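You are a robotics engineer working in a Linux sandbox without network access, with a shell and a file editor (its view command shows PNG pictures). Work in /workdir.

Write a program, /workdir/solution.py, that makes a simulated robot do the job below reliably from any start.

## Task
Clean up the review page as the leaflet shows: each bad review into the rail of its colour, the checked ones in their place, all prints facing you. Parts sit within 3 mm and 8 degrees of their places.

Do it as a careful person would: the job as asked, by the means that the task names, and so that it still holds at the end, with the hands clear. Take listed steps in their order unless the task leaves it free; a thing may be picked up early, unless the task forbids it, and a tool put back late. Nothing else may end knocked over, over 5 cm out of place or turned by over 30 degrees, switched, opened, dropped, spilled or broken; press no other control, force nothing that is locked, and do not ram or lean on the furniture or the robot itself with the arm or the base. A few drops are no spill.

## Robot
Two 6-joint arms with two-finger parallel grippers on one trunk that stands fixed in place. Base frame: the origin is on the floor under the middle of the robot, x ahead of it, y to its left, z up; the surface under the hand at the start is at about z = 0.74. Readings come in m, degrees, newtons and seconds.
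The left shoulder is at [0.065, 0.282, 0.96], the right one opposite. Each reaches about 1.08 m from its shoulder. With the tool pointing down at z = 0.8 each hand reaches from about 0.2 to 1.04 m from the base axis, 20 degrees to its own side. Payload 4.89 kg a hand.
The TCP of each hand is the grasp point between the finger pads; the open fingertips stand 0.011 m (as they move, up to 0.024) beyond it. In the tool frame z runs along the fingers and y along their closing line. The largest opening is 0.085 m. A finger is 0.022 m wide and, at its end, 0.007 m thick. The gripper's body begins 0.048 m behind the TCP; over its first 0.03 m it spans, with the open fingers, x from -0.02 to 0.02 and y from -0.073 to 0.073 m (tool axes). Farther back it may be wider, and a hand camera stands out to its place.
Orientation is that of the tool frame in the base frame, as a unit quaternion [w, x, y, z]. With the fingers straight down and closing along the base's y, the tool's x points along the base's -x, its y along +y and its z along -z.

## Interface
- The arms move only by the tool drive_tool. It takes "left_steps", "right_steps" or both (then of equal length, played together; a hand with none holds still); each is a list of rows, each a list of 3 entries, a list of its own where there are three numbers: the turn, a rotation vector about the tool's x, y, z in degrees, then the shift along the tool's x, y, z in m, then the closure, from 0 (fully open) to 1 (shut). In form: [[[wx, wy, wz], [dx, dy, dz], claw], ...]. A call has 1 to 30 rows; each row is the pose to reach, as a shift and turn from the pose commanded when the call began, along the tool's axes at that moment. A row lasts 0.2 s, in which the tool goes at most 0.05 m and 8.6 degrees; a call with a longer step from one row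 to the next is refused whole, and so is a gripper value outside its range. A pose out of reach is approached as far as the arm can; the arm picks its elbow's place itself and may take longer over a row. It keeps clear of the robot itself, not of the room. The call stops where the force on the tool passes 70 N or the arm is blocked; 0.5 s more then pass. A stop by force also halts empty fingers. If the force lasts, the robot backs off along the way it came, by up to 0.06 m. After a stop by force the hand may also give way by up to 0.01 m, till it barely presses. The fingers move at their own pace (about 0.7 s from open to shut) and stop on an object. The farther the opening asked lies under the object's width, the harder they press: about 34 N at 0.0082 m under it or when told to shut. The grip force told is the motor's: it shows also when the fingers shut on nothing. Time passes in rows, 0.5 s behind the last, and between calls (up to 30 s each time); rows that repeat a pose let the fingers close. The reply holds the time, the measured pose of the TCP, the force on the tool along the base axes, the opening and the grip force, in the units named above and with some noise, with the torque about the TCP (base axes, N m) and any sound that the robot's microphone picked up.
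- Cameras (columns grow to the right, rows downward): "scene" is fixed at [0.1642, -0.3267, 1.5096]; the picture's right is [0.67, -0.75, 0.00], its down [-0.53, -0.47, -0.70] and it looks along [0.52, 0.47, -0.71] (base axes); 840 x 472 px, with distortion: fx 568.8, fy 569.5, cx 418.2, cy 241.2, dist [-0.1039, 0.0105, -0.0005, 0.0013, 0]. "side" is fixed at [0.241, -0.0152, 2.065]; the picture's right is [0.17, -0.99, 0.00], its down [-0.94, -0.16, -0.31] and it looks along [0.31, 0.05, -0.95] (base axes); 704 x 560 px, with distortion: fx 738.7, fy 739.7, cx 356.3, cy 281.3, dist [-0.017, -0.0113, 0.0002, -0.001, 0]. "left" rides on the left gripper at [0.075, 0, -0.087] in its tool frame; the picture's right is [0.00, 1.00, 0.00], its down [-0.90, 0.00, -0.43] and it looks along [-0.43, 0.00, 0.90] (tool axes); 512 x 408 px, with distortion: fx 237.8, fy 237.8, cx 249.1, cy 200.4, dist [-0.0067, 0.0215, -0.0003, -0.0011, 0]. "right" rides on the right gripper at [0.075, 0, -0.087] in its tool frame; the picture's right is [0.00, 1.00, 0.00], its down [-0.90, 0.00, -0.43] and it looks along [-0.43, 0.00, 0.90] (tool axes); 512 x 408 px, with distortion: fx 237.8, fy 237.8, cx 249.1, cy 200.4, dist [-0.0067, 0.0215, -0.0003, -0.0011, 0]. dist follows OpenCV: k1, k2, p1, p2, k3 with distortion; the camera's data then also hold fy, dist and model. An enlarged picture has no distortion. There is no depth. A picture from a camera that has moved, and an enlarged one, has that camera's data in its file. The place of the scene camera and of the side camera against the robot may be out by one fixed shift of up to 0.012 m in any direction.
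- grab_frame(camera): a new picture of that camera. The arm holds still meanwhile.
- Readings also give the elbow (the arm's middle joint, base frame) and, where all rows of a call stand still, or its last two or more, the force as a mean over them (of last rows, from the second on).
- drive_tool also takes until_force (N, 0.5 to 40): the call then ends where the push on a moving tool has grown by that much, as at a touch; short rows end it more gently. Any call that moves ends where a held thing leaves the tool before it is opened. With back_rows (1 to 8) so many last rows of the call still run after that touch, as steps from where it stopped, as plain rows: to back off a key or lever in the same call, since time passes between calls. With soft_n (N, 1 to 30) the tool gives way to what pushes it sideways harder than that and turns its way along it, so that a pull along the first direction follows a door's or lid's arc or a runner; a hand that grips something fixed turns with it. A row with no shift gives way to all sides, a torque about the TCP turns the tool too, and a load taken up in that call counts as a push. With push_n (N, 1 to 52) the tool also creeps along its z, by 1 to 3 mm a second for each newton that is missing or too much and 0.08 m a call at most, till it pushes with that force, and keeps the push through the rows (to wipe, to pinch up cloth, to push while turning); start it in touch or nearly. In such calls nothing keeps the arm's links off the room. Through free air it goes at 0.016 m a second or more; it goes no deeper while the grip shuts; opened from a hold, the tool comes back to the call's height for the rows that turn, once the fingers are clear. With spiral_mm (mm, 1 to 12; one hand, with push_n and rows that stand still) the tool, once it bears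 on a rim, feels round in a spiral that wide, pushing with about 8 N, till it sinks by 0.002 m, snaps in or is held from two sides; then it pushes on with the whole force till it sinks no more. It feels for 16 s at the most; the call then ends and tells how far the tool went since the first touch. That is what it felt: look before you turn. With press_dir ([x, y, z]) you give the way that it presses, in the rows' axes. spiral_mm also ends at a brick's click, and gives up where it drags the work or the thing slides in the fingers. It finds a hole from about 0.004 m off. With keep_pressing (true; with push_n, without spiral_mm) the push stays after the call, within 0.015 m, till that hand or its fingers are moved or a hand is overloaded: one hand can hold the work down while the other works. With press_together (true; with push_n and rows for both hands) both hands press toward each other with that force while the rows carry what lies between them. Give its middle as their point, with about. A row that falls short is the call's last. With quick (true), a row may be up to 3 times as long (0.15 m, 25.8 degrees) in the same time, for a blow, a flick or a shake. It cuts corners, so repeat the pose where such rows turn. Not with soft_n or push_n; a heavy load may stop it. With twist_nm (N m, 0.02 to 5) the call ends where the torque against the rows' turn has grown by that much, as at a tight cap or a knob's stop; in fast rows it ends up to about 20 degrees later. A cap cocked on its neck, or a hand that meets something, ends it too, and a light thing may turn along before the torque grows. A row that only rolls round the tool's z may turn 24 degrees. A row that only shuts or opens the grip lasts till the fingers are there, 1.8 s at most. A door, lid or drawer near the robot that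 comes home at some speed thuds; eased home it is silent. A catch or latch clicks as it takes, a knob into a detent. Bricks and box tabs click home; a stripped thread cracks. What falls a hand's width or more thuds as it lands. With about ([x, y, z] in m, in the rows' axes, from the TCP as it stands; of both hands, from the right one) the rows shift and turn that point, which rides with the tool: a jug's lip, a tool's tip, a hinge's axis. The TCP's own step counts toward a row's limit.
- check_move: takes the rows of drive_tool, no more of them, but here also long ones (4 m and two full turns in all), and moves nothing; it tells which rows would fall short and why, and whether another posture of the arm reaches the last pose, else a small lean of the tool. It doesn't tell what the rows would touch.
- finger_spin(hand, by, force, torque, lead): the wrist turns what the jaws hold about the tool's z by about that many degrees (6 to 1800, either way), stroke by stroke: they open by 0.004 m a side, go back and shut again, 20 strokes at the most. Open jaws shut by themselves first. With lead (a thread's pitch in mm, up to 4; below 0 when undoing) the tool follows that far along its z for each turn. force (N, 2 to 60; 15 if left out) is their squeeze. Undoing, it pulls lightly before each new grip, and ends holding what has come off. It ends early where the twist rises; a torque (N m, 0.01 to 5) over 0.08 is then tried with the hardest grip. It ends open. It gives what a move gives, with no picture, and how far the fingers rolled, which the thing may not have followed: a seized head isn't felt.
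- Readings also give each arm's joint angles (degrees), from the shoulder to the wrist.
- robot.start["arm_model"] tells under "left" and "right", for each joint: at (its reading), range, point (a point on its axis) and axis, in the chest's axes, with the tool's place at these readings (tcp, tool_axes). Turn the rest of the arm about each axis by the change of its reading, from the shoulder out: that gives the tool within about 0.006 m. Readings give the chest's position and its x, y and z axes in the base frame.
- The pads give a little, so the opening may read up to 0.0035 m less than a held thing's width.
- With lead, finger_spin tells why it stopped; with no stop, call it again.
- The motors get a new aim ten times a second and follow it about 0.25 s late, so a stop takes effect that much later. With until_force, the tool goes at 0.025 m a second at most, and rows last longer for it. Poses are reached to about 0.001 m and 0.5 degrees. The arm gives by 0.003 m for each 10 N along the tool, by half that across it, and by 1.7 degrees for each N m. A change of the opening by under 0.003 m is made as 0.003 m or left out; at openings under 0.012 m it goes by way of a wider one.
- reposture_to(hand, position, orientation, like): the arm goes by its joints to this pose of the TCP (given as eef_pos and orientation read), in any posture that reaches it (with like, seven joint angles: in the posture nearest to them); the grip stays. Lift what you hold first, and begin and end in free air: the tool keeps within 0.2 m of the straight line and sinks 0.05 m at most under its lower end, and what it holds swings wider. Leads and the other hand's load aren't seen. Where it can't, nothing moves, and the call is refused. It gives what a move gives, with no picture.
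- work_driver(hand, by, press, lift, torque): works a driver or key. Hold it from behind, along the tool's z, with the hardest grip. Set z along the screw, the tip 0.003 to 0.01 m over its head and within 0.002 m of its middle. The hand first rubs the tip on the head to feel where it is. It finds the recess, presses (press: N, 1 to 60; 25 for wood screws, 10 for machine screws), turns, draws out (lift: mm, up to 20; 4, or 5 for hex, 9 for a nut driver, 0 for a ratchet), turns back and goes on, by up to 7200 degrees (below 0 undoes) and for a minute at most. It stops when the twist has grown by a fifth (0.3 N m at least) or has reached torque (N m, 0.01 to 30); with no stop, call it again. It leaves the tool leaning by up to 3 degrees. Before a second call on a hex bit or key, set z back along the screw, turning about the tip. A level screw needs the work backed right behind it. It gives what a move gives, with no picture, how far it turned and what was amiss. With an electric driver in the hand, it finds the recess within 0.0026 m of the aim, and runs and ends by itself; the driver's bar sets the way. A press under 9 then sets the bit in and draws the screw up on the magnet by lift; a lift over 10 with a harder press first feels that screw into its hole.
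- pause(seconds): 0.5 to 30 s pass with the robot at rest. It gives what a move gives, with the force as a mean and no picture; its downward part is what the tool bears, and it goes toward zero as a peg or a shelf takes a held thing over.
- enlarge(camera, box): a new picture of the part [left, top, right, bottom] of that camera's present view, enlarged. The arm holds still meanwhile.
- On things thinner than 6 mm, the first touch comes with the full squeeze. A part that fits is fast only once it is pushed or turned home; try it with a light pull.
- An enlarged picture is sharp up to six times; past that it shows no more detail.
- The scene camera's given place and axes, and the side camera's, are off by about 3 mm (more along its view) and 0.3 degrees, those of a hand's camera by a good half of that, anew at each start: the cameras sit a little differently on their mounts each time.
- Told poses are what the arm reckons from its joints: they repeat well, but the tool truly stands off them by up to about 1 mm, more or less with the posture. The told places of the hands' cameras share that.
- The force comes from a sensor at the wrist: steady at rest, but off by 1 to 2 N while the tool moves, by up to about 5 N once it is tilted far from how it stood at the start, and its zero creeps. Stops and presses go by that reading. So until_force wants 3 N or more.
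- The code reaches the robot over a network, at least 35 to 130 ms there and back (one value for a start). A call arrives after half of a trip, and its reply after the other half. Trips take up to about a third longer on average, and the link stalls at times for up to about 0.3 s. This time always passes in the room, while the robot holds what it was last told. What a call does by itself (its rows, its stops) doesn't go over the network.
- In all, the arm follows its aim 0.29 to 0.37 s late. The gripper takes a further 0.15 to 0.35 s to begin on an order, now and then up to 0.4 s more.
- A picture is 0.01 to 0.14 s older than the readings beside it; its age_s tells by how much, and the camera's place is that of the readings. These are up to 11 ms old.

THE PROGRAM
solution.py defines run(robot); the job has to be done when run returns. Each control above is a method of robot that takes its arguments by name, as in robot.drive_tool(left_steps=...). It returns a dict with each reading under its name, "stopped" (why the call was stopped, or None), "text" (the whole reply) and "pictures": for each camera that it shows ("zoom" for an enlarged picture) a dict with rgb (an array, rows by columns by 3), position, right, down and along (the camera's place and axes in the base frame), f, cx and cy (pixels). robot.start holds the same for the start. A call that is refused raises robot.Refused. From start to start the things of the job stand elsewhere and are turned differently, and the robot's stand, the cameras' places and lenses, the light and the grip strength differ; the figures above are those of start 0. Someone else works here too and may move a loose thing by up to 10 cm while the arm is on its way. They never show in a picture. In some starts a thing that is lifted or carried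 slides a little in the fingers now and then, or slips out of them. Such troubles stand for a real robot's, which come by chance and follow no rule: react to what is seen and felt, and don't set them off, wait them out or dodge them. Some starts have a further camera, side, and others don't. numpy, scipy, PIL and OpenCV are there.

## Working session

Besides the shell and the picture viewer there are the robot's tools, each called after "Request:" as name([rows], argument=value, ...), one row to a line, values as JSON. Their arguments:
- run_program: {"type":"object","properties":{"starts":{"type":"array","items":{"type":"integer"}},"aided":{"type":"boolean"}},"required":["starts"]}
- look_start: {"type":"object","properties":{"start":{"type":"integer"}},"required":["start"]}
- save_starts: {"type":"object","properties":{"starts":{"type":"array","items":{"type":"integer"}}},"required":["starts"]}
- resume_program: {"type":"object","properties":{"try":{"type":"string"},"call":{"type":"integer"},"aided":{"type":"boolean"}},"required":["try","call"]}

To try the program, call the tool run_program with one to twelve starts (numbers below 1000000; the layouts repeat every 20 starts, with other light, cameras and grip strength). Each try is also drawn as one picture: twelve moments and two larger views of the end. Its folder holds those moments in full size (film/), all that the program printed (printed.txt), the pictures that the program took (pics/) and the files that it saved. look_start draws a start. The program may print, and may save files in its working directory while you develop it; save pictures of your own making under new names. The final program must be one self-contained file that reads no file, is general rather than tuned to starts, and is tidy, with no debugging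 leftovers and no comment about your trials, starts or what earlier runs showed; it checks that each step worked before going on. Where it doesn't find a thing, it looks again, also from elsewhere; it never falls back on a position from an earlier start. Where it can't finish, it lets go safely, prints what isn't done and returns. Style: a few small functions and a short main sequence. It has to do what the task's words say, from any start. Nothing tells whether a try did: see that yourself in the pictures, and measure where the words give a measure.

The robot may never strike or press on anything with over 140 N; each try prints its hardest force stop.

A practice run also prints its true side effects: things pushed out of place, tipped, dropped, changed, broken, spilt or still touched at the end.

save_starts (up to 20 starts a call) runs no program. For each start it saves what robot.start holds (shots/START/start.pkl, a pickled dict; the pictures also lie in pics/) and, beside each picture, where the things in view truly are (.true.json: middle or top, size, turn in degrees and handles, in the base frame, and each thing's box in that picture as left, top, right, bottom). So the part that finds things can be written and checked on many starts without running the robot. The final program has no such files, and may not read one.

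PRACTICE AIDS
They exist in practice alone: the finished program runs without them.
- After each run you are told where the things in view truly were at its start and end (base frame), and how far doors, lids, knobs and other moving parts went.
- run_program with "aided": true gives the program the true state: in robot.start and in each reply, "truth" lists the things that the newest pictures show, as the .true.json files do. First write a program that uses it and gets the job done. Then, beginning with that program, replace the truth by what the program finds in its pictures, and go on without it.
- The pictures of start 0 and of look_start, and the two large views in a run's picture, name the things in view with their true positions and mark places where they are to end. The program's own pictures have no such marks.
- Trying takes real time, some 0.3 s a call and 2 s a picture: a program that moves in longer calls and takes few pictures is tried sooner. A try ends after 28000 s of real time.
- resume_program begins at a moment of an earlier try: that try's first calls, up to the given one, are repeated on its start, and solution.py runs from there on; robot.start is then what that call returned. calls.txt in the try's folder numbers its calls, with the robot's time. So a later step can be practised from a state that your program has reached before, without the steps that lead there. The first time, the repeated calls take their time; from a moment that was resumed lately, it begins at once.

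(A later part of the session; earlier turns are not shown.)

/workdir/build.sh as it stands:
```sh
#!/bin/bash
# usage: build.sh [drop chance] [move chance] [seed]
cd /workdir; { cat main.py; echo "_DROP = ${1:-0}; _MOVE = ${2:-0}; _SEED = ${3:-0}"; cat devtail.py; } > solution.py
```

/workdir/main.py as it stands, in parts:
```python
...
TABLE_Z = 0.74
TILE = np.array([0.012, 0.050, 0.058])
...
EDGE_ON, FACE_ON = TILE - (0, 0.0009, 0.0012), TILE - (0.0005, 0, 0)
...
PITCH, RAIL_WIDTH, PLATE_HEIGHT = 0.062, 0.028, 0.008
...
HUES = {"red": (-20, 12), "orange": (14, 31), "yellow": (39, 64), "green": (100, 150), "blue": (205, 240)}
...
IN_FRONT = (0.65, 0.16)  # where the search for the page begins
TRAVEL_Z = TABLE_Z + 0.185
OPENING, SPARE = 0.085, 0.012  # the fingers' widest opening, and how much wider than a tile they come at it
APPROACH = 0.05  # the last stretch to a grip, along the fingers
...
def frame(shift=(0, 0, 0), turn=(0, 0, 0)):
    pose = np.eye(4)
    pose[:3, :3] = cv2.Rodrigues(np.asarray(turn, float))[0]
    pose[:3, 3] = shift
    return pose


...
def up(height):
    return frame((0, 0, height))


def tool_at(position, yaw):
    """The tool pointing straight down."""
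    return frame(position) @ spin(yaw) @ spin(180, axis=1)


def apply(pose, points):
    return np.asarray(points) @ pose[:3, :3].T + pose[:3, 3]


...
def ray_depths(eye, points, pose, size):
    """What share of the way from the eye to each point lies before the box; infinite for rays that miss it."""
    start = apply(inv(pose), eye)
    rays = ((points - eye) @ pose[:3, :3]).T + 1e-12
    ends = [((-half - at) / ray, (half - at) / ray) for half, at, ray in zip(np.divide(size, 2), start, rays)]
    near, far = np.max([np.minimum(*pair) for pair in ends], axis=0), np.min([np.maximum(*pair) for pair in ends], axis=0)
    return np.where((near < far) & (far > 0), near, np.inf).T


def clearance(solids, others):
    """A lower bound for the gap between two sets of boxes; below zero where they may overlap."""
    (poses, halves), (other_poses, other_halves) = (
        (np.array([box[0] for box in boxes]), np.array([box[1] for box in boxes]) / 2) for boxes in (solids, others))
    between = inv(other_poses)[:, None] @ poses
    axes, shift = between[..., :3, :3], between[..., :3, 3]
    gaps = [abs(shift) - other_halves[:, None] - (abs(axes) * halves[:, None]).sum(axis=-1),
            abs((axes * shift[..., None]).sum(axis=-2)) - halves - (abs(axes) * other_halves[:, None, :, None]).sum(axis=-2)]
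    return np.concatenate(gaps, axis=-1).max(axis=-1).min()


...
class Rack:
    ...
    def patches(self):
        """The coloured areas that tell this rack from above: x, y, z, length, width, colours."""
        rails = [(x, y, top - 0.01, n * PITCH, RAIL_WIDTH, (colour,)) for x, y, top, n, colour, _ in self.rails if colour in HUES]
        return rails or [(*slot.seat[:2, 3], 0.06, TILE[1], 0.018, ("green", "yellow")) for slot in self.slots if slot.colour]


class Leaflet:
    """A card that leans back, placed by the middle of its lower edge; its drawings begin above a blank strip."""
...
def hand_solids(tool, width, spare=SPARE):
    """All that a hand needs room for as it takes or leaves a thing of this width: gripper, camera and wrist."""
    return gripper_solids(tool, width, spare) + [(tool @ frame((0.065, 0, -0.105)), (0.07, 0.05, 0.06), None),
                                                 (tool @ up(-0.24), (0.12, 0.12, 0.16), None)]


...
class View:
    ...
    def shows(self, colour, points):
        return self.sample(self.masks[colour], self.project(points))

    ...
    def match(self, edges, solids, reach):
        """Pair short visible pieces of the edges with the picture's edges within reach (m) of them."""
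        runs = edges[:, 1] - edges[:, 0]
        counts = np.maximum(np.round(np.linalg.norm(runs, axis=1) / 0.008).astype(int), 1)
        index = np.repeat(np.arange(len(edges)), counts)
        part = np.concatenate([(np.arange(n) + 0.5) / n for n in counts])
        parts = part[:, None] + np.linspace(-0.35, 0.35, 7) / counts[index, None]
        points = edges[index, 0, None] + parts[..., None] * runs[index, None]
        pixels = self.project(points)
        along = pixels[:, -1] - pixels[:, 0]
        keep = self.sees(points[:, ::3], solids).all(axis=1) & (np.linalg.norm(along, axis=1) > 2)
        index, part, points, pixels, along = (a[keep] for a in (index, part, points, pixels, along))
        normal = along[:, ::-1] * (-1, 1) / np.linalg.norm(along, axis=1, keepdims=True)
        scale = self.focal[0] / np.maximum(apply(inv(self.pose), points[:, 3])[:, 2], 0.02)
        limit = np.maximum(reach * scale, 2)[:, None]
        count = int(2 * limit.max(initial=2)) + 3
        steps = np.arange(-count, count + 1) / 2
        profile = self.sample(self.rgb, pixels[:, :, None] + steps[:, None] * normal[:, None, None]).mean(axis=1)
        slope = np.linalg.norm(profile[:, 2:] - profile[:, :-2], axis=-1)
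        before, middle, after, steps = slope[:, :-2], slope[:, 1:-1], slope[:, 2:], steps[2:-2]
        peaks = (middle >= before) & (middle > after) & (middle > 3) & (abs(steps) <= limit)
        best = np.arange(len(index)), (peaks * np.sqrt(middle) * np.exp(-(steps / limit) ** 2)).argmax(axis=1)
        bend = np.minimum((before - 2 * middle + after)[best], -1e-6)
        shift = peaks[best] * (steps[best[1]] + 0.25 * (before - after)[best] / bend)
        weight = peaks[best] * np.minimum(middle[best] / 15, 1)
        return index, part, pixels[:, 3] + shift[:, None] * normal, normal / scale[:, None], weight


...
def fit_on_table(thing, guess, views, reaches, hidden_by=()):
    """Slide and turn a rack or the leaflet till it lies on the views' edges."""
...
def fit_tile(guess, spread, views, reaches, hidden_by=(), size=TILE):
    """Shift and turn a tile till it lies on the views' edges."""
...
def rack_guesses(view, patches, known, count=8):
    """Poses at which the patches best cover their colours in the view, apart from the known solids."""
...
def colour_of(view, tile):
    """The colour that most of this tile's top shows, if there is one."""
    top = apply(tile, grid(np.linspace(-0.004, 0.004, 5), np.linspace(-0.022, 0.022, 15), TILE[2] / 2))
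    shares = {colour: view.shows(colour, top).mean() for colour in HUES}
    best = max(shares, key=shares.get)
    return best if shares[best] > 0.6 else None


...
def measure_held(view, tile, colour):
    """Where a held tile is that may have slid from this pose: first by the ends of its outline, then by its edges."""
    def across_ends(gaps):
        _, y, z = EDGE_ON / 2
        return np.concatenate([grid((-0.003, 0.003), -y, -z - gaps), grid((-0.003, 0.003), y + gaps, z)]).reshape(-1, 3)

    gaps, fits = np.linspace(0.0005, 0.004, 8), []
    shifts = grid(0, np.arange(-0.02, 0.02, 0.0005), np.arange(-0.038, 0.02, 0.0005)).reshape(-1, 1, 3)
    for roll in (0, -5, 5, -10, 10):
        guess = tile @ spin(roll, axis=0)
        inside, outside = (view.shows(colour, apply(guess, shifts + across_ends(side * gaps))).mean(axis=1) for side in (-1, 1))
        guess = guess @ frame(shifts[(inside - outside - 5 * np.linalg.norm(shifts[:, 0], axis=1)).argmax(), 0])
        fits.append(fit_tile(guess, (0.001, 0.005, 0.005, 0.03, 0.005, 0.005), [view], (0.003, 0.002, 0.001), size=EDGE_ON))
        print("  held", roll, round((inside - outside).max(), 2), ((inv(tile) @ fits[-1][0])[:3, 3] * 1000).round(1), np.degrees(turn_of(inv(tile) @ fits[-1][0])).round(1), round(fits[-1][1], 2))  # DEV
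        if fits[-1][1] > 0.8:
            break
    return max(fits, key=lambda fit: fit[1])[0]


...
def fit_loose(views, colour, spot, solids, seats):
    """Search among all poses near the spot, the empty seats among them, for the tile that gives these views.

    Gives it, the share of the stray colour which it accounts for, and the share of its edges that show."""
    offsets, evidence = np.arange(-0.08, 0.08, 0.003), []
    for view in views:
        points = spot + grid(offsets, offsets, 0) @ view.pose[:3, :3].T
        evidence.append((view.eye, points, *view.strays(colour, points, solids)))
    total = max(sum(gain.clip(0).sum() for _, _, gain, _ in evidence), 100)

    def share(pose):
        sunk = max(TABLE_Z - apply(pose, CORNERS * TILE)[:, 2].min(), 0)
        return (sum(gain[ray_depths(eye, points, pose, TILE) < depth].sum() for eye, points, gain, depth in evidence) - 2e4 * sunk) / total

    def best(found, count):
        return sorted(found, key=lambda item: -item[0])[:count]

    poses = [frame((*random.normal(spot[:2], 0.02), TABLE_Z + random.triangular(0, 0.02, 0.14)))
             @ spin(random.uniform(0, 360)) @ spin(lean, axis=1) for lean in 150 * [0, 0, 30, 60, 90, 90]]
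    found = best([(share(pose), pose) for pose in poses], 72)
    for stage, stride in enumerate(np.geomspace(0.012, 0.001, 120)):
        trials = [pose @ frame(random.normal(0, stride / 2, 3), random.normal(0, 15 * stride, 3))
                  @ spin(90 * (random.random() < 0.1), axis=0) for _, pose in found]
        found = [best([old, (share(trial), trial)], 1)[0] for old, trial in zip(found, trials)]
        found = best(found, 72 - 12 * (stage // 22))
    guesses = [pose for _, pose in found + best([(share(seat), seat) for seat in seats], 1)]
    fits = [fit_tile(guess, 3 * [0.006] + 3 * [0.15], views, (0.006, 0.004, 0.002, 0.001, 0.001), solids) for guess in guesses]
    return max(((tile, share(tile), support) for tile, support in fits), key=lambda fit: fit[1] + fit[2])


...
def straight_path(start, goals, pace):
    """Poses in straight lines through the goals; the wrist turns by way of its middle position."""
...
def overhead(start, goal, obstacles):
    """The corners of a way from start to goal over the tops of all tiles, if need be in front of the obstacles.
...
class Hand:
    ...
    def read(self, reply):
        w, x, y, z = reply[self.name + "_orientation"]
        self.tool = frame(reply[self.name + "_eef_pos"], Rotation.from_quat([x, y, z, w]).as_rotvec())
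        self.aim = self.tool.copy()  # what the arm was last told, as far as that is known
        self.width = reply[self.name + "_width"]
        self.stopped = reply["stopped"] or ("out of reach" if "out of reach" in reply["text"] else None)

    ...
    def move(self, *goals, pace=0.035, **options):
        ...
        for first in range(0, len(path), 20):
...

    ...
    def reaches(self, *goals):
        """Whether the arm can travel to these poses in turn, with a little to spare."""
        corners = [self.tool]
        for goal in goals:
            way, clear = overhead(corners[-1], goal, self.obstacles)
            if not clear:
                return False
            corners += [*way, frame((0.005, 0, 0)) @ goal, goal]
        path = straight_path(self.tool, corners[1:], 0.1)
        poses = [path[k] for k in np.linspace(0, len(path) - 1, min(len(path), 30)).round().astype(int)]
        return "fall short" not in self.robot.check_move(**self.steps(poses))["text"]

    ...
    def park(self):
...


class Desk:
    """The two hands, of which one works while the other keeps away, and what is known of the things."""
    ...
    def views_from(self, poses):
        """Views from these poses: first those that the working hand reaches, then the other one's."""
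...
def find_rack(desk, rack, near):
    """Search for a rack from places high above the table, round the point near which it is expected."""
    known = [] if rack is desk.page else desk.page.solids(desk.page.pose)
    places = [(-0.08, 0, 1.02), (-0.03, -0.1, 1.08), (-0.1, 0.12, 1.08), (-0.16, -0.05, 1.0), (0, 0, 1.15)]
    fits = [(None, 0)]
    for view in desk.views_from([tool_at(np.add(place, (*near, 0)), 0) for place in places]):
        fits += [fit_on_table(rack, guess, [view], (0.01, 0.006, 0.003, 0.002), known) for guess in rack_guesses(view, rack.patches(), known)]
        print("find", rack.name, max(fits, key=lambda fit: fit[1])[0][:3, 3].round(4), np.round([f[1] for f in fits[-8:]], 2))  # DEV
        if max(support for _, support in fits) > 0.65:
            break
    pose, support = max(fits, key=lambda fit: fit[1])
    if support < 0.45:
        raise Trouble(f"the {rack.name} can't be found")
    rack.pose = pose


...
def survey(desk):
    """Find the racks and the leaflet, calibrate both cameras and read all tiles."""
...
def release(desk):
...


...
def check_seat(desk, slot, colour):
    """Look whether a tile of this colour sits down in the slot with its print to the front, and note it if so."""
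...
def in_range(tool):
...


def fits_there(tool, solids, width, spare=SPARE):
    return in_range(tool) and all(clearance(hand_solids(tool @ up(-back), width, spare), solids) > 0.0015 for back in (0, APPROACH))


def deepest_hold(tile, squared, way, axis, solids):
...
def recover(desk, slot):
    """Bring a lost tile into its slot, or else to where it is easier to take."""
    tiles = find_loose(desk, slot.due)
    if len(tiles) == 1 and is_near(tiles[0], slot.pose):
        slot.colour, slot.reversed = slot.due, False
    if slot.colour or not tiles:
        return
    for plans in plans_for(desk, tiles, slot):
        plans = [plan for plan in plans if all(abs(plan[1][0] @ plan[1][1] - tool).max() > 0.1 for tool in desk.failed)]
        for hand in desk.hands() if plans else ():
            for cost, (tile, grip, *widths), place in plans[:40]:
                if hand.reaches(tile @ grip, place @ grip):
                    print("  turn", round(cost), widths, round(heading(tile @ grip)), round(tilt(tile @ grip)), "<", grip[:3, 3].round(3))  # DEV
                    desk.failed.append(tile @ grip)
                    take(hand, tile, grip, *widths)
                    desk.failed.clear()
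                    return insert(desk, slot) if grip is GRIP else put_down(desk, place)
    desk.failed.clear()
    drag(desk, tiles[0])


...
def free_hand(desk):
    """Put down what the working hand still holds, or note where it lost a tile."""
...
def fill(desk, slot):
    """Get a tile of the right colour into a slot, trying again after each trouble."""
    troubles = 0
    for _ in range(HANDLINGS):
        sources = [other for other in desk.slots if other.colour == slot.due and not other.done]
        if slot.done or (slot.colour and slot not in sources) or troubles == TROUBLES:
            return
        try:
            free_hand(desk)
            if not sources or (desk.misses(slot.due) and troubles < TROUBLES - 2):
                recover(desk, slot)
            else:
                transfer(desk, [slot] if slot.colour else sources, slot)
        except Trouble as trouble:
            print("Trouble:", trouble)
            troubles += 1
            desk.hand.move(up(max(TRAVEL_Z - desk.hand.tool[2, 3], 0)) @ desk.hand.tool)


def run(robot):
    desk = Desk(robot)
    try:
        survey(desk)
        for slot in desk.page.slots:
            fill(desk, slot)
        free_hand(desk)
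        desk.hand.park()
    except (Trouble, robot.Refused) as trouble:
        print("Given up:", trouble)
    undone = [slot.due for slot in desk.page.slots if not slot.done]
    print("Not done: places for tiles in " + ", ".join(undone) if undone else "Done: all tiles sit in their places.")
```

```bash
cd /workdir && python - <<'EOF'
s=open('main.py').read()
old=s[s.index('        corners = [self.tool]\n        for goal in goals:'):s.index('        poses = [path[k] for k in')]
new='''        corners = []
        for start, goal in zip([self.tool, *goals], goals):
            way, clear = overhead(start, goal, self.obstacles)
            if not clear:
                return False
            outward = (goal[:3, 3] - SHOULDER * (1, self.side, 1)) * (1, 1, 0)
            corners += way[:-2] + [frame(0.01 * outward / np.linalg.norm(outward)) @ pose for pose in way[-2:]]
        path = straight_path(self.tool, corners, 0.1)
'''
s=s.replace(old,new)
s=s.replace('''TRAVEL_Z = TABLE_Z + 0.185
''','''SHOULDER = np.array([0.065, 0.282, 0.96])  # the left one
TRAVEL_Z = TABLE_Z + 0.185
''')
open('main.py','w').write(s)
EOF
grep -n "def reaches" -A 16 main.py; sleep 200; cat /tmp/t_seat.out; awk 'length>120 && !/# DEV$/ {print FILENAME":"FNR": "length}' main.py
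```

```text
574:    def reaches(self, *goals):
575-        """Whether the arm can travel to these poses in turn, with a little to spare."""
576-        corners = []
577-        for start, goal in zip([self.tool, *goals], goals):
578-            way, clear = overhead(start, goal, self.obstacles)
579-            if not clear:
580-                return False
581-            outward = (goal[:3, 3] - SHOULDER * (1, self.side, 1)) * (1, 1, 0)
582-            corners += way[:-2] + [frame(0.01 * outward / np.linalg.norm(outward)) @ pose for pose in way[-2:]]
583-        path = straight_path(self.tool, corners, 0.1)
584-        poses = [path[k] for k in np.linspace(0, len(path) - 1, min(len(path), 30)).round().astype(int)]
585-        return "fall short" not in self.robot.check_move(**self.steps(poses))["text"]
586-
587-    def grip(self, opening):
588-        self.claw = 1 - opening / OPENING
589-        self.drive([self.aim] * 2)
590-
runs/016_start101 453 8.9 False misfit [-0.   0.1 -2.3] [ 0.2 -0.4 -0.6] [0.64 0.54 0.46 0.56]
runs/019_start109 353 114.9 False misfit [-0.  -0.4  3.1] [ 0.5 -0.5 -0.7] [0.21 0.46 0.19 0.22]
runs/019_start120 420 122.3 False misfit [-0.  -0.1 -0.9] [-0.1 -0.1  0.1] [0.33 0.31 0.27 0.14]
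runs/020_start106 201 62.1 False misfit [-0.  -0.  15.5] [0.  0.7 0.2] [0.21 0.21 0.46 0.47]
runs/020_start111 449 62.3 False misfit [-0. -0. -1.] [-0.   0.2  0. ] [0.58 0.42 0.46 0.39]
301 {'l5': np.int64(0), 'l13': np.int64(0), 'l16': np.int64(3), 'l16y': np.int64(1), 't10': np.int64(4)}
main.py:105: 122
main.py:116: 125
main.py:171: 130
main.py:172: 126
main.py:273: 121
main.py:415: 128
main.py:417: 124
main.py:461: 139
main.py:475: 127
main.py:664: 142
main.py:835: 121
main.py:883: 132
```

```bash
cd /workdir && cp main.py main_v4.py && python - <<'EOF'
s=open('main.py').read()
def rep(a,b):
    global s
    assert s.count(a)==1,(s.count(a),a)
    s=s.replace(a,b)
rep('''    near, far = np.max([np.minimum(*pair) for pair in ends], axis=0), np.min([np.maximum(*pair) for pair in ends], axis=0)
''','''    near = np.max([np.minimum(*pair) for pair in ends], axis=0)
    far = np.min([np.maximum(*pair) for pair in ends], axis=0)
''')
rep('''    gaps = [abs(shift) - other_halves[:, None] - (abs(axes) * halves[:, None]).sum(axis=-1),
            abs((axes * shift[..., None]).sum(axis=-2)) - halves - (abs(axes) * other_halves[:, None, :, None]).sum(axis=-2)]
''','''    shift_back = (axes * shift[..., None]).sum(axis=-2)
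    gaps = [abs(shift) - other_halves[:, None] - (abs(axes) * halves[:, None]).sum(axis=-1),
            abs(shift_back) - halves - (abs(axes) * other_halves[:, None, :, None]).sum(axis=-2)]
''')
rep('''        rails = [(x, y, top - 0.01, n * PITCH, RAIL_WIDTH, (colour,)) for x, y, top, n, colour, _ in self.rails if colour in HUES]
        return rails or [(*slot.seat[:2, 3], 0.06, TILE[1], 0.018, ("green", "yellow")) for slot in self.slots if slot.colour]
''','''        rails = [(x, y, top - 0.01, n * PITCH, RAIL_WIDTH, (colour,))
                 for x, y, top, n, colour, _ in self.rails if colour in HUES]
        return rails or [(*slot.seat[:2, 3], 0.06, TILE[1], 0.018, ("green", "yellow"))
                         for slot in self.slots if slot.colour]
''')
rep('''        weight = peaks[best] * np.minimum(middle[best] / 15, 1)''','''        weight = peaks[best] * np.minimum(middle[best] / 15, 1)''')
rep('''        inside, outside = (view.shows(colour, apply(guess, shifts + across_ends(side * gaps))).mean(axis=1) for side in (-1, 1))
''','''        inside, outside = (view.shows(colour, apply(guess, shifts + across_ends(side * gaps))).mean(axis=1)
                           for side in (-1, 1))
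''')
rep('''        fits.append(fit_tile(guess, (0.001, 0.005, 0.005, 0.03, 0.005, 0.005), [view], (0.003, 0.002, 0.001), size=EDGE_ON))
''','''        fits.append(fit_tile(guess, spread, [view], (0.003, 0.002, 0.001), size=EDGE_ON))
''')
rep('''    gaps, fits = np.linspace(0.0005, 0.004, 8), []
''','''    spread = (0.001, 0.005, 0.005, 0.03, 0.005, 0.005)  # it can only move along the finger pads
    gaps, fits = np.linspace(0.0005, 0.004, 8), []
''')
rep('''        return (sum(gain[ray_depths(eye, points, pose, TILE) < depth].sum() for eye, points, gain, depth in evidence) - 2e4 * sunk) / total
''','''        covered = sum(gain[ray_depths(eye, points, pose, TILE) < depth].sum() for eye, points, gain, depth in evidence)
        return (covered - 2e4 * sunk) / total
''')
rep('''    fits = [fit_tile(guess, 3 * [0.006] + 3 * [0.15], views, (0.006, 0.004, 0.002, 0.001, 0.001), solids) for guess in guesses]
''','''    fits = [fit_tile(guess, 3 * [0.006] + 3 * [0.15], views, (0.006, 0.004, 0.002, 0.001, 0.001), solids)
            for guess in guesses]
''')
rep('''        fits += [fit_on_table(rack, guess, [view], (0.01, 0.006, 0.003, 0.002), known) for guess in rack_guesses(view, rack.patches(), known)]
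''','''        fits += [fit_on_table(rack, guess, [view], (0.01, 0.006, 0.003, 0.002), known)
                 for guess in rack_guesses(view, rack.patches(), known)]
''')
rep('''    return in_range(tool) and all(clearance(hand_solids(tool @ up(-back), width, spare), solids) > 0.0015 for back in (0, APPROACH))
''','''    return in_range(tool) and all(clearance(hand_solids(tool @ up(-back), width, spare), solids) > 0.0015
                                  for back in (0, APPROACH))
''')
rep('''            for cost, (tile, grip, *widths), place in plans[:40]:''','''            for _, (tile, grip, *widths), place in plans[:40]:''')
rep('''print("  turn", round(cost),''','''print("  turn", round(_),''')
rep('''        except Trouble as trouble:
            print("Trouble:", trouble)''','''        except (Trouble, desk.hand.robot.Refused) as trouble:
            print("Trouble:", trouble)''')
old=s[s.index('def run(robot):'):]
new='''def look_over(desk):
    """Look at the page from above, and from close by at each tile that doesn't show where it was left."""
    doubtful = [slot for slot in desk.page.slots if slot.done]
    for view in desk.views_from([desk.page.pose @ tool_at((-0.02, y, 0.23), 0) for y in (0.0, 0.22)]):
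        doubtful = [slot for slot in doubtful if colour_of(view, slot.pose) != slot.due]
    print("doubtful", len(doubtful))  # DEV
    for slot in doubtful:
        check_seat(desk, slot, slot.due)


def clean_up(desk):
    """Fill the page's slots in the leaflet's order; go round once more if the last look finds one amiss."""
    survey(desk)
    for _ in range(2):
        for slot in desk.page.slots:
            fill(desk, slot)
        free_hand(desk)
        look_over(desk)
        if all(slot.done for slot in desk.page.slots):
            return


def withdraw(desk):
    """Put down what is still held, if need be straight below, and take the hand away."""
    hand = desk.hand
    try:
        free_hand(desk)
    except Trouble:
        hand.move(up(TABLE_Z + 0.03 - hand.tool[2, 3]) @ hand.tool, until_force=4, pace=0.004)
        release(desk)
    hand.park()


def run(robot):
    desk = Desk(robot)
    for part in (clean_up, withdraw):
        try:
            part(desk)
        except (Trouble, robot.Refused) as trouble:
            print("Given up:", trouble)
    undone = [slot.due for slot in desk.page.slots if not slot.done]
    print("Not done: places for tiles in " + ", ".join(undone) if undone else "Done: all tiles sit in their places.")
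'''
s=s.replace(old,new)
open('main.py','w').write(s)
EOF
awk 'length>120 && !/# DEV$/ {print FILENAME":"FNR": "$0}' main.py; python -m pyflakes main.py 2>&1 | head; cat > clean.sh <<'EOF'
#!/bin/bash
cd /workdir; grep -v '# DEV$' main.py > solution.py; python -c "import ast;ast.parse(open('solution.py').read())"; wc -l solution.py
EOF
chmod +x clean.sh
```

```text
main.py:277:         depths = np.array([np.full(points.shape[:-1], 9.0)] + [ray_depths(self.eye, points, *box[:2]) for box in solids])
main.py:844:     return desk.views_from([tool_at((*place, TRAVEL_Z + height), yaw) for place, height, yaws in places for yaw in yaws])
python3.13: No module named pyflakes
```

```bash
cd /workdir && python - <<'EOF'
s=open('main.py').read()
def rep(a,b):
    global s
    assert s.count(a)==1,(s.count(a),a)
    s=s.replace(a,b)
rep('''        depths = np.array([np.full(points.shape[:-1], 9.0)] + [ray_depths(self.eye, points, *box[:2]) for box in solids])
''','''        far = np.full(points.shape[:-1], 9.0)
        depths = np.array([far] + [ray_depths(self.eye, points, pose, size) for pose, size, _ in solids])
''')
rep('''    return desk.views_from([tool_at((*place, TRAVEL_Z + height), yaw) for place, height, yaws in places for yaw in yaws])
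''','''    return desk.views_from([tool_at((*place, TRAVEL_Z + height), yaw)
                            for place, height, yaws in places for yaw in yaws])
''')
open('main.py','w').write(s)
EOF
cat > lint.py <<'EOF'
import ast,sys,builtins,collections
t=ast.parse(open('solution.py').read())
loads=collections.Counter(n.id for n in ast.walk(t) if isinstance(n,ast.Name) and isinstance(n.ctx,ast.Load))
attrs=collections.Counter(n.attr for n in ast.walk(t) if isinstance(n,ast.Attribute) and isinstance(n.ctx,ast.Load))
for n in t.body:
    names=[]
    if isinstance(n,(ast.FunctionDef,ast.ClassDef)): names=[n.name]
    elif isinstance(n,ast.Assign): names=[m.id for x in n.targets for m in ast.walk(x) if isinstance(m,ast.Name)]
    elif isinstance(n,(ast.Import,ast.ImportFrom)): names=[a.asname or a.name for a in n.names]
    for m in names:
        if not loads[m]: print('unused global',m)
for f in ast.walk(t):
    if isinstance(f,ast.FunctionDef):
        st={n.id for n in ast.walk(f) if isinstance(n,ast.Name) and isinstance(n.ctx,ast.Store)}|{a.arg for a in f.args.args}
        ld={n.id for n in ast.walk(f) if isinstance(n,ast.Name) and isinstance(n.ctx,ast.Load)}
        u=st-ld-{'_','self'}
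        if u: print(f.name,'unused',u)
        if not f.name.startswith('__') and not loads[f.name] and not attrs[f.name]: print('unused fn',f.name)
for n in ast.walk(t):
    if isinstance(n,ast.Attribute) and isinstance(n.ctx,ast.Store) and not attrs[n.attr]: print('unused attr',n.attr)
EOF
./clean.sh; python lint.py; ./build.sh 0.15 0.1 5; python -c "import solution"
```

```text
1097 solution.py
unused global run
find_leaflet unused {'support'}
unused fn run
```

Request:
run_program(starts=[114,115,118,121], aided=true)

```text
start 114: the program ran to its end; ended at 709 s after 448 calls; force stops 0; side effects: none; picture: runs/021_start114/film.png
truly, at the start (base frame, m): fake review tile middle [0.525, 0.071, 0.789], turned -90.0 degrees; spam tile middle [0.525, 0.009, 0.789], turned -90.0 degrees; complaint tile middle [0.525, -0.053, 0.789], turned -90.0 degrees; spam tile middle [0.6, 0.102, 0.811], turned -90.0 degrees; complaint tile middle [0.6, 0.04, 0.811], turned -90.0 degrees; fake review tile middle [0.6, -0.022, 0.811], turned -90.0 degrees; spam tile middle [0.6, -0.084, 0.811], turned -90.0 degrees; five-star tile middle [0.528, -0.213, 0.781], turned -92.0 degrees; four-star tile middle [0.525, -0.275, 0.781], turned -92.0 degrees; four-star tile middle [0.596, -0.216, 0.781], turned 88.0 degrees; five-star tile middle [0.593, -0.278, 0.781], turned -92.0 degrees; five-star tile middle [0.665, -0.188, 0.781], turned -92.0 degrees; four-star tile middle [0.662, -0.25, 0.781], turned -92.0 degrees; five-star tile middle [0.66, -0.312, 0.781], turned 88.0 degrees; tile holder middle [0.594, -0.247, 0.754], turned -92.0 degrees; leaflet middle [0.811, 0.001, 0.873], turned -92.0 degrees
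truly, at the end (base frame, m): fake review tile middle [0.555, 0.217, 0.799], turned -90.0 degrees; spam tile middle [0.623, 0.186, 0.815], turned -90.0 degrees; complaint tile middle [0.487, 0.217, 0.783], turned -90.0 degrees; spam tile middle [0.623, 0.31, 0.815], turned -90.0 degrees; complaint tile middle [0.487, 0.279, 0.783], turned -89.0 degrees; fake review tile middle [0.555, 0.279, 0.799], turned -90.0 degrees; spam tile middle [0.623, 0.248, 0.815], turned -90.0 degrees; five-star tile middle [0.6, 0.102, 0.811], turned -90.0 degrees; four-star tile middle [0.525, 0.071, 0.789], turned -90.0 degrees; four-star tile middle [0.525, 0.009, 0.789], turned -90.0 degrees; five-star tile middle [0.6, 0.04, 0.811], turned -90.0 degrees; five-star tile middle [0.6, -0.022, 0.811], turned -90.0 degrees; four-star tile middle [0.525, -0.053, 0.789], turned -90.0 degrees; five-star tile middle [0.6, -0.084, 0.811], turned -90.0 degrees; caddy middle [0.47, 0.57, 0.757], turned -90.0 degrees; dusting brush middle [0.655, 0.505, 0.797], turned -90.0 degrees
troubles 0 staged 0 pushes 18 cpu 23 | Done: all tiles sit in their places.

start 115: the program ran to its end; ended at 809 s after 542 calls; force stops 0; side effects: none; picture: runs/021_start115/film.png
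truly, at the start (base frame, m): fake review tile middle [0.625, 0.121, 0.789], turned -90.0 degrees; spam tile middle [0.625, 0.059, 0.789], turned -90.0 degrees; complaint tile middle [0.625, -0.003, 0.789], turned -90.0 degrees; spam tile middle [0.7, 0.152, 0.811], turned -90.0 degrees; complaint tile middle [0.7, 0.09, 0.811], turned -90.0 degrees; fake review tile middle [0.7, 0.028, 0.811], turned -90.0 degrees; spam tile middle [0.7, -0.034, 0.811], turned -90.0 degrees; five-star tile middle [0.544, -0.183, 0.781], turned -88.0 degrees; four-star tile middle [0.547, -0.245, 0.781], turned -88.0 degrees; four-star tile middle [0.612, -0.18, 0.781], turned 92.0 degrees; five-star tile middle [0.615, -0.242, 0.781], turned -88.0 degrees; five-star tile middle [0.679, -0.147, 0.781], turned -88.0 degrees; four-star tile middle [0.681, -0.208, 0.781], turned -88.0 degrees; five-star tile middle [0.684, -0.27, 0.781], turned 92.0 degrees; tile holder middle [0.613, -0.211, 0.754], turned -88.0 degrees; leaflet middle [0.93, 0.168, 0.873], turned -101.0 degrees
truly, at the end (base frame, m): fake review tile middle [0.655, 0.267, 0.799], turned -90.0 degrees; spam tile middle [0.723, 0.236, 0.815], turned -90.0 degrees; complaint tile middle [0.587, 0.267, 0.783], turned -91.0 degrees; spam tile middle [0.723, 0.36, 0.815], turned -90.0 degrees; complaint tile middle [0.587, 0.329, 0.783], turned -90.0 degrees; fake review tile middle [0.655, 0.329, 0.799], turned -90.0 degrees; spam tile middle [0.723, 0.298, 0.815], turned -90.0 degrees; five-star tile middle [0.7, 0.152, 0.811], turned -90.0 degrees; four-star tile middle [0.625, 0.121, 0.789], turned -90.0 degrees; four-star tile middle [0.625, 0.059, 0.789], turned -90.0 degrees; five-star tile middle [0.7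, 0.09, 0.811], turned -90.0 degrees; five-star tile middle [0.7, 0.028, 0.811], turned -90.0 degrees; four-star tile middle [0.625, -0.003, 0.789], turned -90.0 degrees; five-star tile middle [0.7, -0.034, 0.811], turned -90.0 degrees; face plate middle [0.613, -0.635, 0.764], turned -90.0 degrees; caddy middle [0.57, 0.619, 0.757], turned -90.0 degrees
troubles 2 staged 4 pushes 16 cpu 42 | Done: all tiles sit in their places.

start 118: the program ran to its end; ended at 3624 s after 2981 calls; force stops 0; side effects: rb yellow1 on the floor; picture: runs/021_start118/film.png
truly, at the start (base frame, m): fake review tile middle [0.625, 0.171, 0.789], turned -90.0 degrees; spam tile middle [0.625, 0.109, 0.789], turned -90.0 degrees; complaint tile middle [0.625, 0.047, 0.789], turned -90.0 degrees; spam tile middle [0.7, 0.202, 0.811], turned -90.0 degrees; complaint tile middle [0.7, 0.14, 0.811], turned -90.0 degrees; fake review tile middle [0.7, 0.078, 0.811], turned -90.0 degrees; spam tile middle [0.7, 0.016, 0.811], turned -90.0 degrees; five-star tile middle [0.628, -0.128, 0.781], turned -86.0 degrees; four-star tile middle [0.632, -0.19, 0.781], turned -86.0 degrees; four-star tile middle [0.696, -0.124, 0.781], turned 94.0 degrees; five-star tile middle [0.7, -0.185, 0.781], turned -86.0 degrees; five-star tile middle [0.762, -0.088, 0.781], turned -86.0 degrees; four-star tile middle [0.766, -0.15, 0.781], turned -86.0 degrees; five-star tile middle [0.77, -0.212, 0.781], turned 94.0 degrees; tile holder middle [0.698, -0.155, 0.754], turned -86.0 degrees
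truly, at the end (base frame, m): fake review tile middle [0.655, 0.317, 0.799], turned -90.0 degrees; spam tile middle [0.723, 0.286, 0.815], turned -90.0 degrees; complaint tile middle [0.587, 0.317, 0.783], turned -90.0 degrees; spam tile middle [0.723, 0.41, 0.815], turned -90.0 degrees; complaint tile middle [0.587, 0.379, 0.783], turned -90.0 degrees; fake review tile middle [0.655, 0.379, 0.799], turned -90.0 degrees; spam tile middle [0.723, 0.348, 0.815], turned -90.0 degrees; five-star tile middle [0.7, 0.202, 0.811], turned -90.0 degrees; four-star tile middle [0.625, 0.171, 0.789], turned -90.0 degrees; four-star tile middle [0.597, 0.015, 0.006], turned -149.0 degrees; five-star tile middle [0.7, 0.14, 0.811], turned -90.0 degrees; five-star tile middle [0.7, 0.078, 0.811], turned -90.0 degrees; four-star tile middle [0.625, 0.109, 0.789], turned -90.0 degrees; five-star tile middle [0.7, 0.016, 0.811], turned -90.0 degrees; face plate middle [0.613, -0.585, 0.764], turned -90.0 degrees; caddy middle [0.57, 0.67, 0.757], turned -90.0 degrees
troubles 25 staged 6 pushes 14 cpu 413 | Not done: places for tiles in yellow

start 121: the program ran to its end; ended at 2042 s after 1420 calls; force stops 0; side effects: rb red0 on the floor; picture: runs/021_start121/film.png
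truly, at the start (base frame, m): fake review tile middle [0.575, 0.171, 0.789], turned -90.0 degrees; spam tile middle [0.575, 0.109, 0.789], turned -90.0 degrees; complaint tile middle [0.575, 0.047, 0.789], turned -90.0 degrees; spam tile middle [0.65, 0.202, 0.811], turned -90.0 degrees; complaint tile middle [0.65, 0.14, 0.811], turned -90.0 degrees; fake review tile middle [0.65, 0.078, 0.811], turned -90.0 degrees; spam tile middle [0.65, 0.016, 0.811], turned -90.0 degrees; five-star tile middle [0.524, -0.115, 0.781], turned -92.0 degrees; four-star tile middle [0.522, -0.177, 0.781], turned -92.0 degrees; four-star tile middle [0.592, -0.117, 0.781], turned 88.0 degrees; five-star tile middle [0.59, -0.179, 0.781], turned -92.0 degrees; five-star tile middle [0.661, -0.088, 0.781], turned -92.0 degrees; four-star tile middle [0.659, -0.15, 0.781], turned -92.0 degrees; five-star tile middle [0.657, -0.212, 0.781], turned 88.0 degrees; tile holder middle [0.591, -0.148, 0.754], turned -92.0 degrees; dusting brush middle [0.705, 0.605, 0.797], turned -90.0 degrees
truly, at the end (base frame, m): fake review tile middle [0.605, 0.317, 0.799], turned -90.0 degrees; spam tile middle [0.32, -0.072, 0.006], turned 78.0 degrees; complaint tile middle [0.537, 0.317, 0.783], turned -89.0 degrees; spam tile middle [0.673, 0.41, 0.815], turned -90.0 degrees; complaint tile middle [0.537, 0.379, 0.783], turned -91.0 degrees; fake review tile middle [0.605, 0.379, 0.799], turned -90.0 degrees; spam tile middle [0.673, 0.349, 0.815], turned -90.0 degrees; five-star tile middle [0.65, 0.202, 0.811], turned -90.0 degrees; four-star tile middle [0.575, 0.172, 0.789], turned -90.0 degrees; four-star tile middle [0.575, 0.109, 0.789], turned -90.0 degrees; five-star tile middle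 [0.65, 0.141, 0.811], turned -91.0 degrees; five-star tile middle [0.65, 0.079, 0.811], turned -90.0 degrees; four-star tile middle [0.575, 0.047, 0.789], turned -91.0 degrees; five-star tile middle [0.65, 0.017, 0.811], turned -90.0 degrees; face plate middle [0.563, -0.585, 0.764], turned -90.0 degrees; caddy middle [0.52, 0.67, 0.757], turned -90.0 degrees
troubles 17 staged 8 pushes 15 cpu 103 | Not done: places for tiles in red
```

```bash
cd /workdir && python tr.py runs/021_start118 runs/021_start121 runs/021_start115 runs/021_start114 | cut -c1-420 | head -70; grep -h doubtful runs/021_*/out.txt
```

```text
== runs/021_start118
find holder [ 0.6962 -0.1557  0.74  ] [0.63 0.63 0.63 0.63 0.29 0.29 0.33 0.3 ] find holder [ 0.6965 -0.1557  0.74  ] [0.74 0.72 0.74 0.74 0.24 0.29 0.42 0.27] find holder [ 0.6968 -0.1551  0.74  ] [0.69 0.7  0.69 0.71 0.32 0.25 0.37 0.26] DROP 
  @121 v1 red [0.692, 0.308, 0.777] tilt0 err1.7 0.62/1.0 c[ 0.9 0.19] p0/6 T-22 [0.05, 0.012] 1 15 S[ 0.6 0.2 -0.4] 0.0502 
  @147 v1 red [0.562, 0.11, 0.777] tilt0 err1.2 0.92/1.0 c[ 0.59 0.02] T0 [] 90 0 in in in in in in in in in staged move [ 0.052 -0.032] find holder [ 0.6965 -0.1554  0.74  ] [0.72 0.72 0.72 0.72 0.29 0.24 0.25 0.28] in DROP 
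  @409 v1 green [0.709, -0.054, 0.755] tilt90 err1.8 0.95/0.86 c[0.02 0.02 ] p0/0 p12/0 p28/0 drag [ 0.709 -0.054  0.784] [ 0.649 -0.054  0.784] -90 dragged [ 1.4  0.4 -0.6] None 
  @434 v1 green [0.65, -0.053, 0.755] tilt90 err1.6 0.95/0.85 c[0.01 0.01 ] p0/4 T19 [0.05, 0.012] -33 30 S[-0.2 0.5 0.9] 0.0502 
  @462 v1 green [0.562, 0.11, 0.775] tilt180 err2.0 0.9/0.96 c[0.08 0.02 0.02 1.27] p0/48 T57 [0.012, 0.012] -1 45 S[-0.3 0.2 0.8] 0.0119 
  @489 v1 green [0.564, 0.108, 0.774] tilt90 err1.3 0.87/0.85 c[0.02 1.35 0.02 0.02] p0/44 T-46 [0.012, 0.012] 0 45 #497 heard: thud #498 stopped in row 1 (right hand): the held thing left the too !![489]the right arm's move ended early: stopped in row 1  
  @515 v1 green [0.567, 0.041, 0.773] tilt90 err1.7 0.69/0.82 c[0.59 0.01 ] p0/44 T-29 [0.012, 0.012] 102 44 S[-0.7 -0. 0.9] 0.0119 !![515]the right arm's move ended early: out of reach !![515]the right arm's move ended early: out of reach !![515]the right arm's move ended early: out of reach 
  @593 v1 green [0.562, 0.108, 0.777] tilt0 err0.9 0.86/0.98 c[0.02 0.68 ] T0 [] 90 0 in rim in find holder [ 0.6962 -0.1556  0.74  ] [0.78 0.78 0.33 0.34 0.28 0.22 0.78 0.21] #663 heard: thud, thud DROP 
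  @680 v1 yellow [0.475, 0.003, 0.85] tilt0 err228.3 0.0/0.4 
  @706 v3 yellow [0.31, 0.103, 0.787] tilt0 err322.7 0.19/0.38 
  @722 v1 yellow [0.669, -0.506, 0.832] tilt0 err372.6 0.0/0.64 
  @738 v1 yellow [0.511, -0.163, 0.795] tilt0 err255.0 0.0/0.33 
  @770 v3 yellow [0.386, 0.129, 0.788] tilt0 err242.9 -0.16/0.38 
  @783 v0 yellow [0.493, 0.304, 0.859] tilt0 err121.9 0.0/0.33 !![803]the lost yellow tile can't be found 
  @825 v8 yellow [0.29, 0.162, 0.78] tilt0 err335.3 0.0/0.32 
  @841 v1 yellow [0.364, 0.164, 0.785] tilt0 err260.6 -0.18/0.5 
  @854 v0 yellow [0.478, 0.239, 0.882] tilt0 err166.3 0.0/0.17 
  @867 v0 yellow [0.494, 0.261, 0.799] tilt0 err109.9 0.0/0.42 
  @903 v4 yellow [0.613, -0.435, 0.889] tilt0 err340.8 0.0/0.58 !![938]the lost yellow tile can't be found 
  @963 v11 yellow [0.461, 0.243, 0.88] tilt0 err175.6 0.0/0.33 
  @976 v0 yellow [0.296, 0.262, 0.792] tilt0 err296.3 0.0/0.17 
  @989 v0 yellow [0.296, 0.301, 0.772] tilt0 err291.5 0.0/0.53 
  @1008 v2 yellow [0.286, -0.021, 0.834] tilt0 err392.1 0.0/0.42 
  @1024 v1 yellow [0.523, 0.119, 0.794] tilt0 err114.7 -0.05/0.25 
  @1049 v1 yellow [0.694, -0.386, 0.872] tilt0 err262.8 0.04/0.33 
  @1061 v0 yellow [0.505, -0.004, 0.827] tilt0 err196.5 0.0/0.6 
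  @1074 v0 yellow [0.853, -0.271, 0.873] tilt0 err175.9 0.0/0.67 
  @1090 v1 yellow [0.312, -0.106, 0.784] tilt0 err407.9 0.09/0.35 !![1122]the lost yellow tile can't be found 
  @1147 v10 yellow [0.519, 0.265, 0.79] tilt0 err85.9 0.0/0.5 
  @1160 v0 yellow [0.46, 0.25, 0.862] tilt0 err164.0 0.0/0.17 
  @1196 v4 yellow [0.681, -0.404, 0.875] tilt0 err283.1 0.01/0.6 
  @1208 v0 yellow [0.307, -0.045, 0.82] tilt0 err385.5 0.1/0.5 !![1244]the lost yellow tile can't be found in 
  @1285 v9 yellow [0.489, 0.058, 0.885] tilt0 err173.8 0.0/0.25 
  @1311 v3 yellow [0.492, 0.114, 0.863] tilt0 err152.9 0.0/0.33 
  @1327 v1 yellow [0.675, -0.416, 0.876] tilt0 err437.4 0.0/0.5 
  @1340 v0 yellow [0.424, 0.08, 0.78] tilt0 err203.1 -0.16/0.56 
  @1356 v1 yellow [0.467, -0.142, 0.903] tilt0 err295.7 0.17/0.42 
  @1384 v3 yellow [0.416, 0.281, 0.912] tilt0 err217.8 0.0/0.08 !![1404]the lost yellow tile can't be found 
  @1426 v8 yellow [0.402, 0.251, 0.797] tilt0 err197.0 -0.08/0.42 
  @1439 v0 yellow [0.459, 0.112, 0.854] tilt0 err178.1 0.0/0.08 
  @1461 v3 yellow [0.304, 0.017, 0.774] tilt0 err333.7 0.0/0.42 
  @1489 v2 yellow [0.688, -0.435, 0.865] tilt0 err454.0 0.02/0.7 
  @1501 v0 yellow [0.31, -0.018, 0.784] tilt0 err340.1 0.05/0.64 !![1533]the lost yellow tile can't be found 
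  @1558 v11 yellow [0.439, 0.144, 0.795] tilt0 err188.3 -0.06/0.33 
  @1595 v4 yellow [0.718, -0.438, 0.851] tilt0 err455.7 0.0/0.46 
  @1607 v0 yellow [0.576, -0.523, 0.777] tilt0 err554.1 0.18/0.35 
  @1623 v1 yellow [0.483, -0.157, 0.853] tilt0 err280.9 0.0/0.56 !![1651]the lost yellow tile can't be found 
  @1673 v9 yellow [0.51, 0.17, 0.799] tilt0 err115.8 0.0/0.35 
  @1689 v1 yellow [0.494, 0.244, 0.812] tilt0 err121.6 0.0/0.21 
  @1708 v2 yellow [0.407, -0.091, 0.815] tilt0 err296.9 0.0/0.17 
  @1736 v2 yellow [0.721, -0.493, 0.828] tilt0 err509.4 -0.0/0.56 
  @1748 v0 yellow [0.517, -0.032, 0.85] tilt0 err188.1 0.0/0.5 
  @1764 v1 yellow [0.314, -0.144, 0.795] tilt0 err401.1 0.0/0.41 !![1792]the lost yellow tile can't be found 
  @1817 v10 yellow [0.468, 0.28, 0.856] tilt0 err144.7 0.0/0.31 
  @1836 v2 yellow [0.344, 0.105, 0.846] tilt0 err287.2 0.0/0.5 
  @1852 v1 yellow [0.515, 0.137, 0.792] tilt0 err114.0 -0.15/0.46 
  @1877 v1 yellow [0.693, -0.412, 0.886] tilt0 err434.4 0.01/0.5 
  @1892 v1 yellow [0.366, -0.007, 0.804] tilt0 err283.8 -0.09/0.25 !![1920]the lost yellow tile can't be found 
  @1945 v10 yellow [0.27, 0.226, 0.784] tilt0 err329.4 0.0/0.42 
  @1958 v0 yellow [0.487, 0.26, 0.885] tilt0 err153.9 0.0/0.42 
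  @1971 v0 yellow [0.509, 0.324, 0.833] tilt0 err92.4 0.0/0.33 
  @1990 v2 yellow [0.496, 0.04, 0.872] tilt0 err168.0 0.0/0.57 
  @2018 v2 yellow [0.597, -0.421, 0.895] tilt0 err456.8 0.0/0.25 !![2049]the lost yellow tile can't be found 
  @2080 v13 yellow [0.478, -0.001, 0.891] tilt0 err210.2 0.0/0.33 
  @2096 v1 yellow [0.298, 0.101, 0.79] tilt0 err326.8 0.08/0.79 
  @2109 v0 yellow [0.47, 0.104, 0.823] tilt0 err158.8 0.0/0.17 
  @2134 v1 yellow [0.68, -0.417, 0.883] tilt0 err439.5 0.0/0.46 
  @2146 v0 yellow [0.518, -0.035, 0.807] tilt0 err179.8 0.0/0.59 
doubtful 0
doubtful 0
doubtful 0
doubtful 0
doubtful 0
doubtful 0
```

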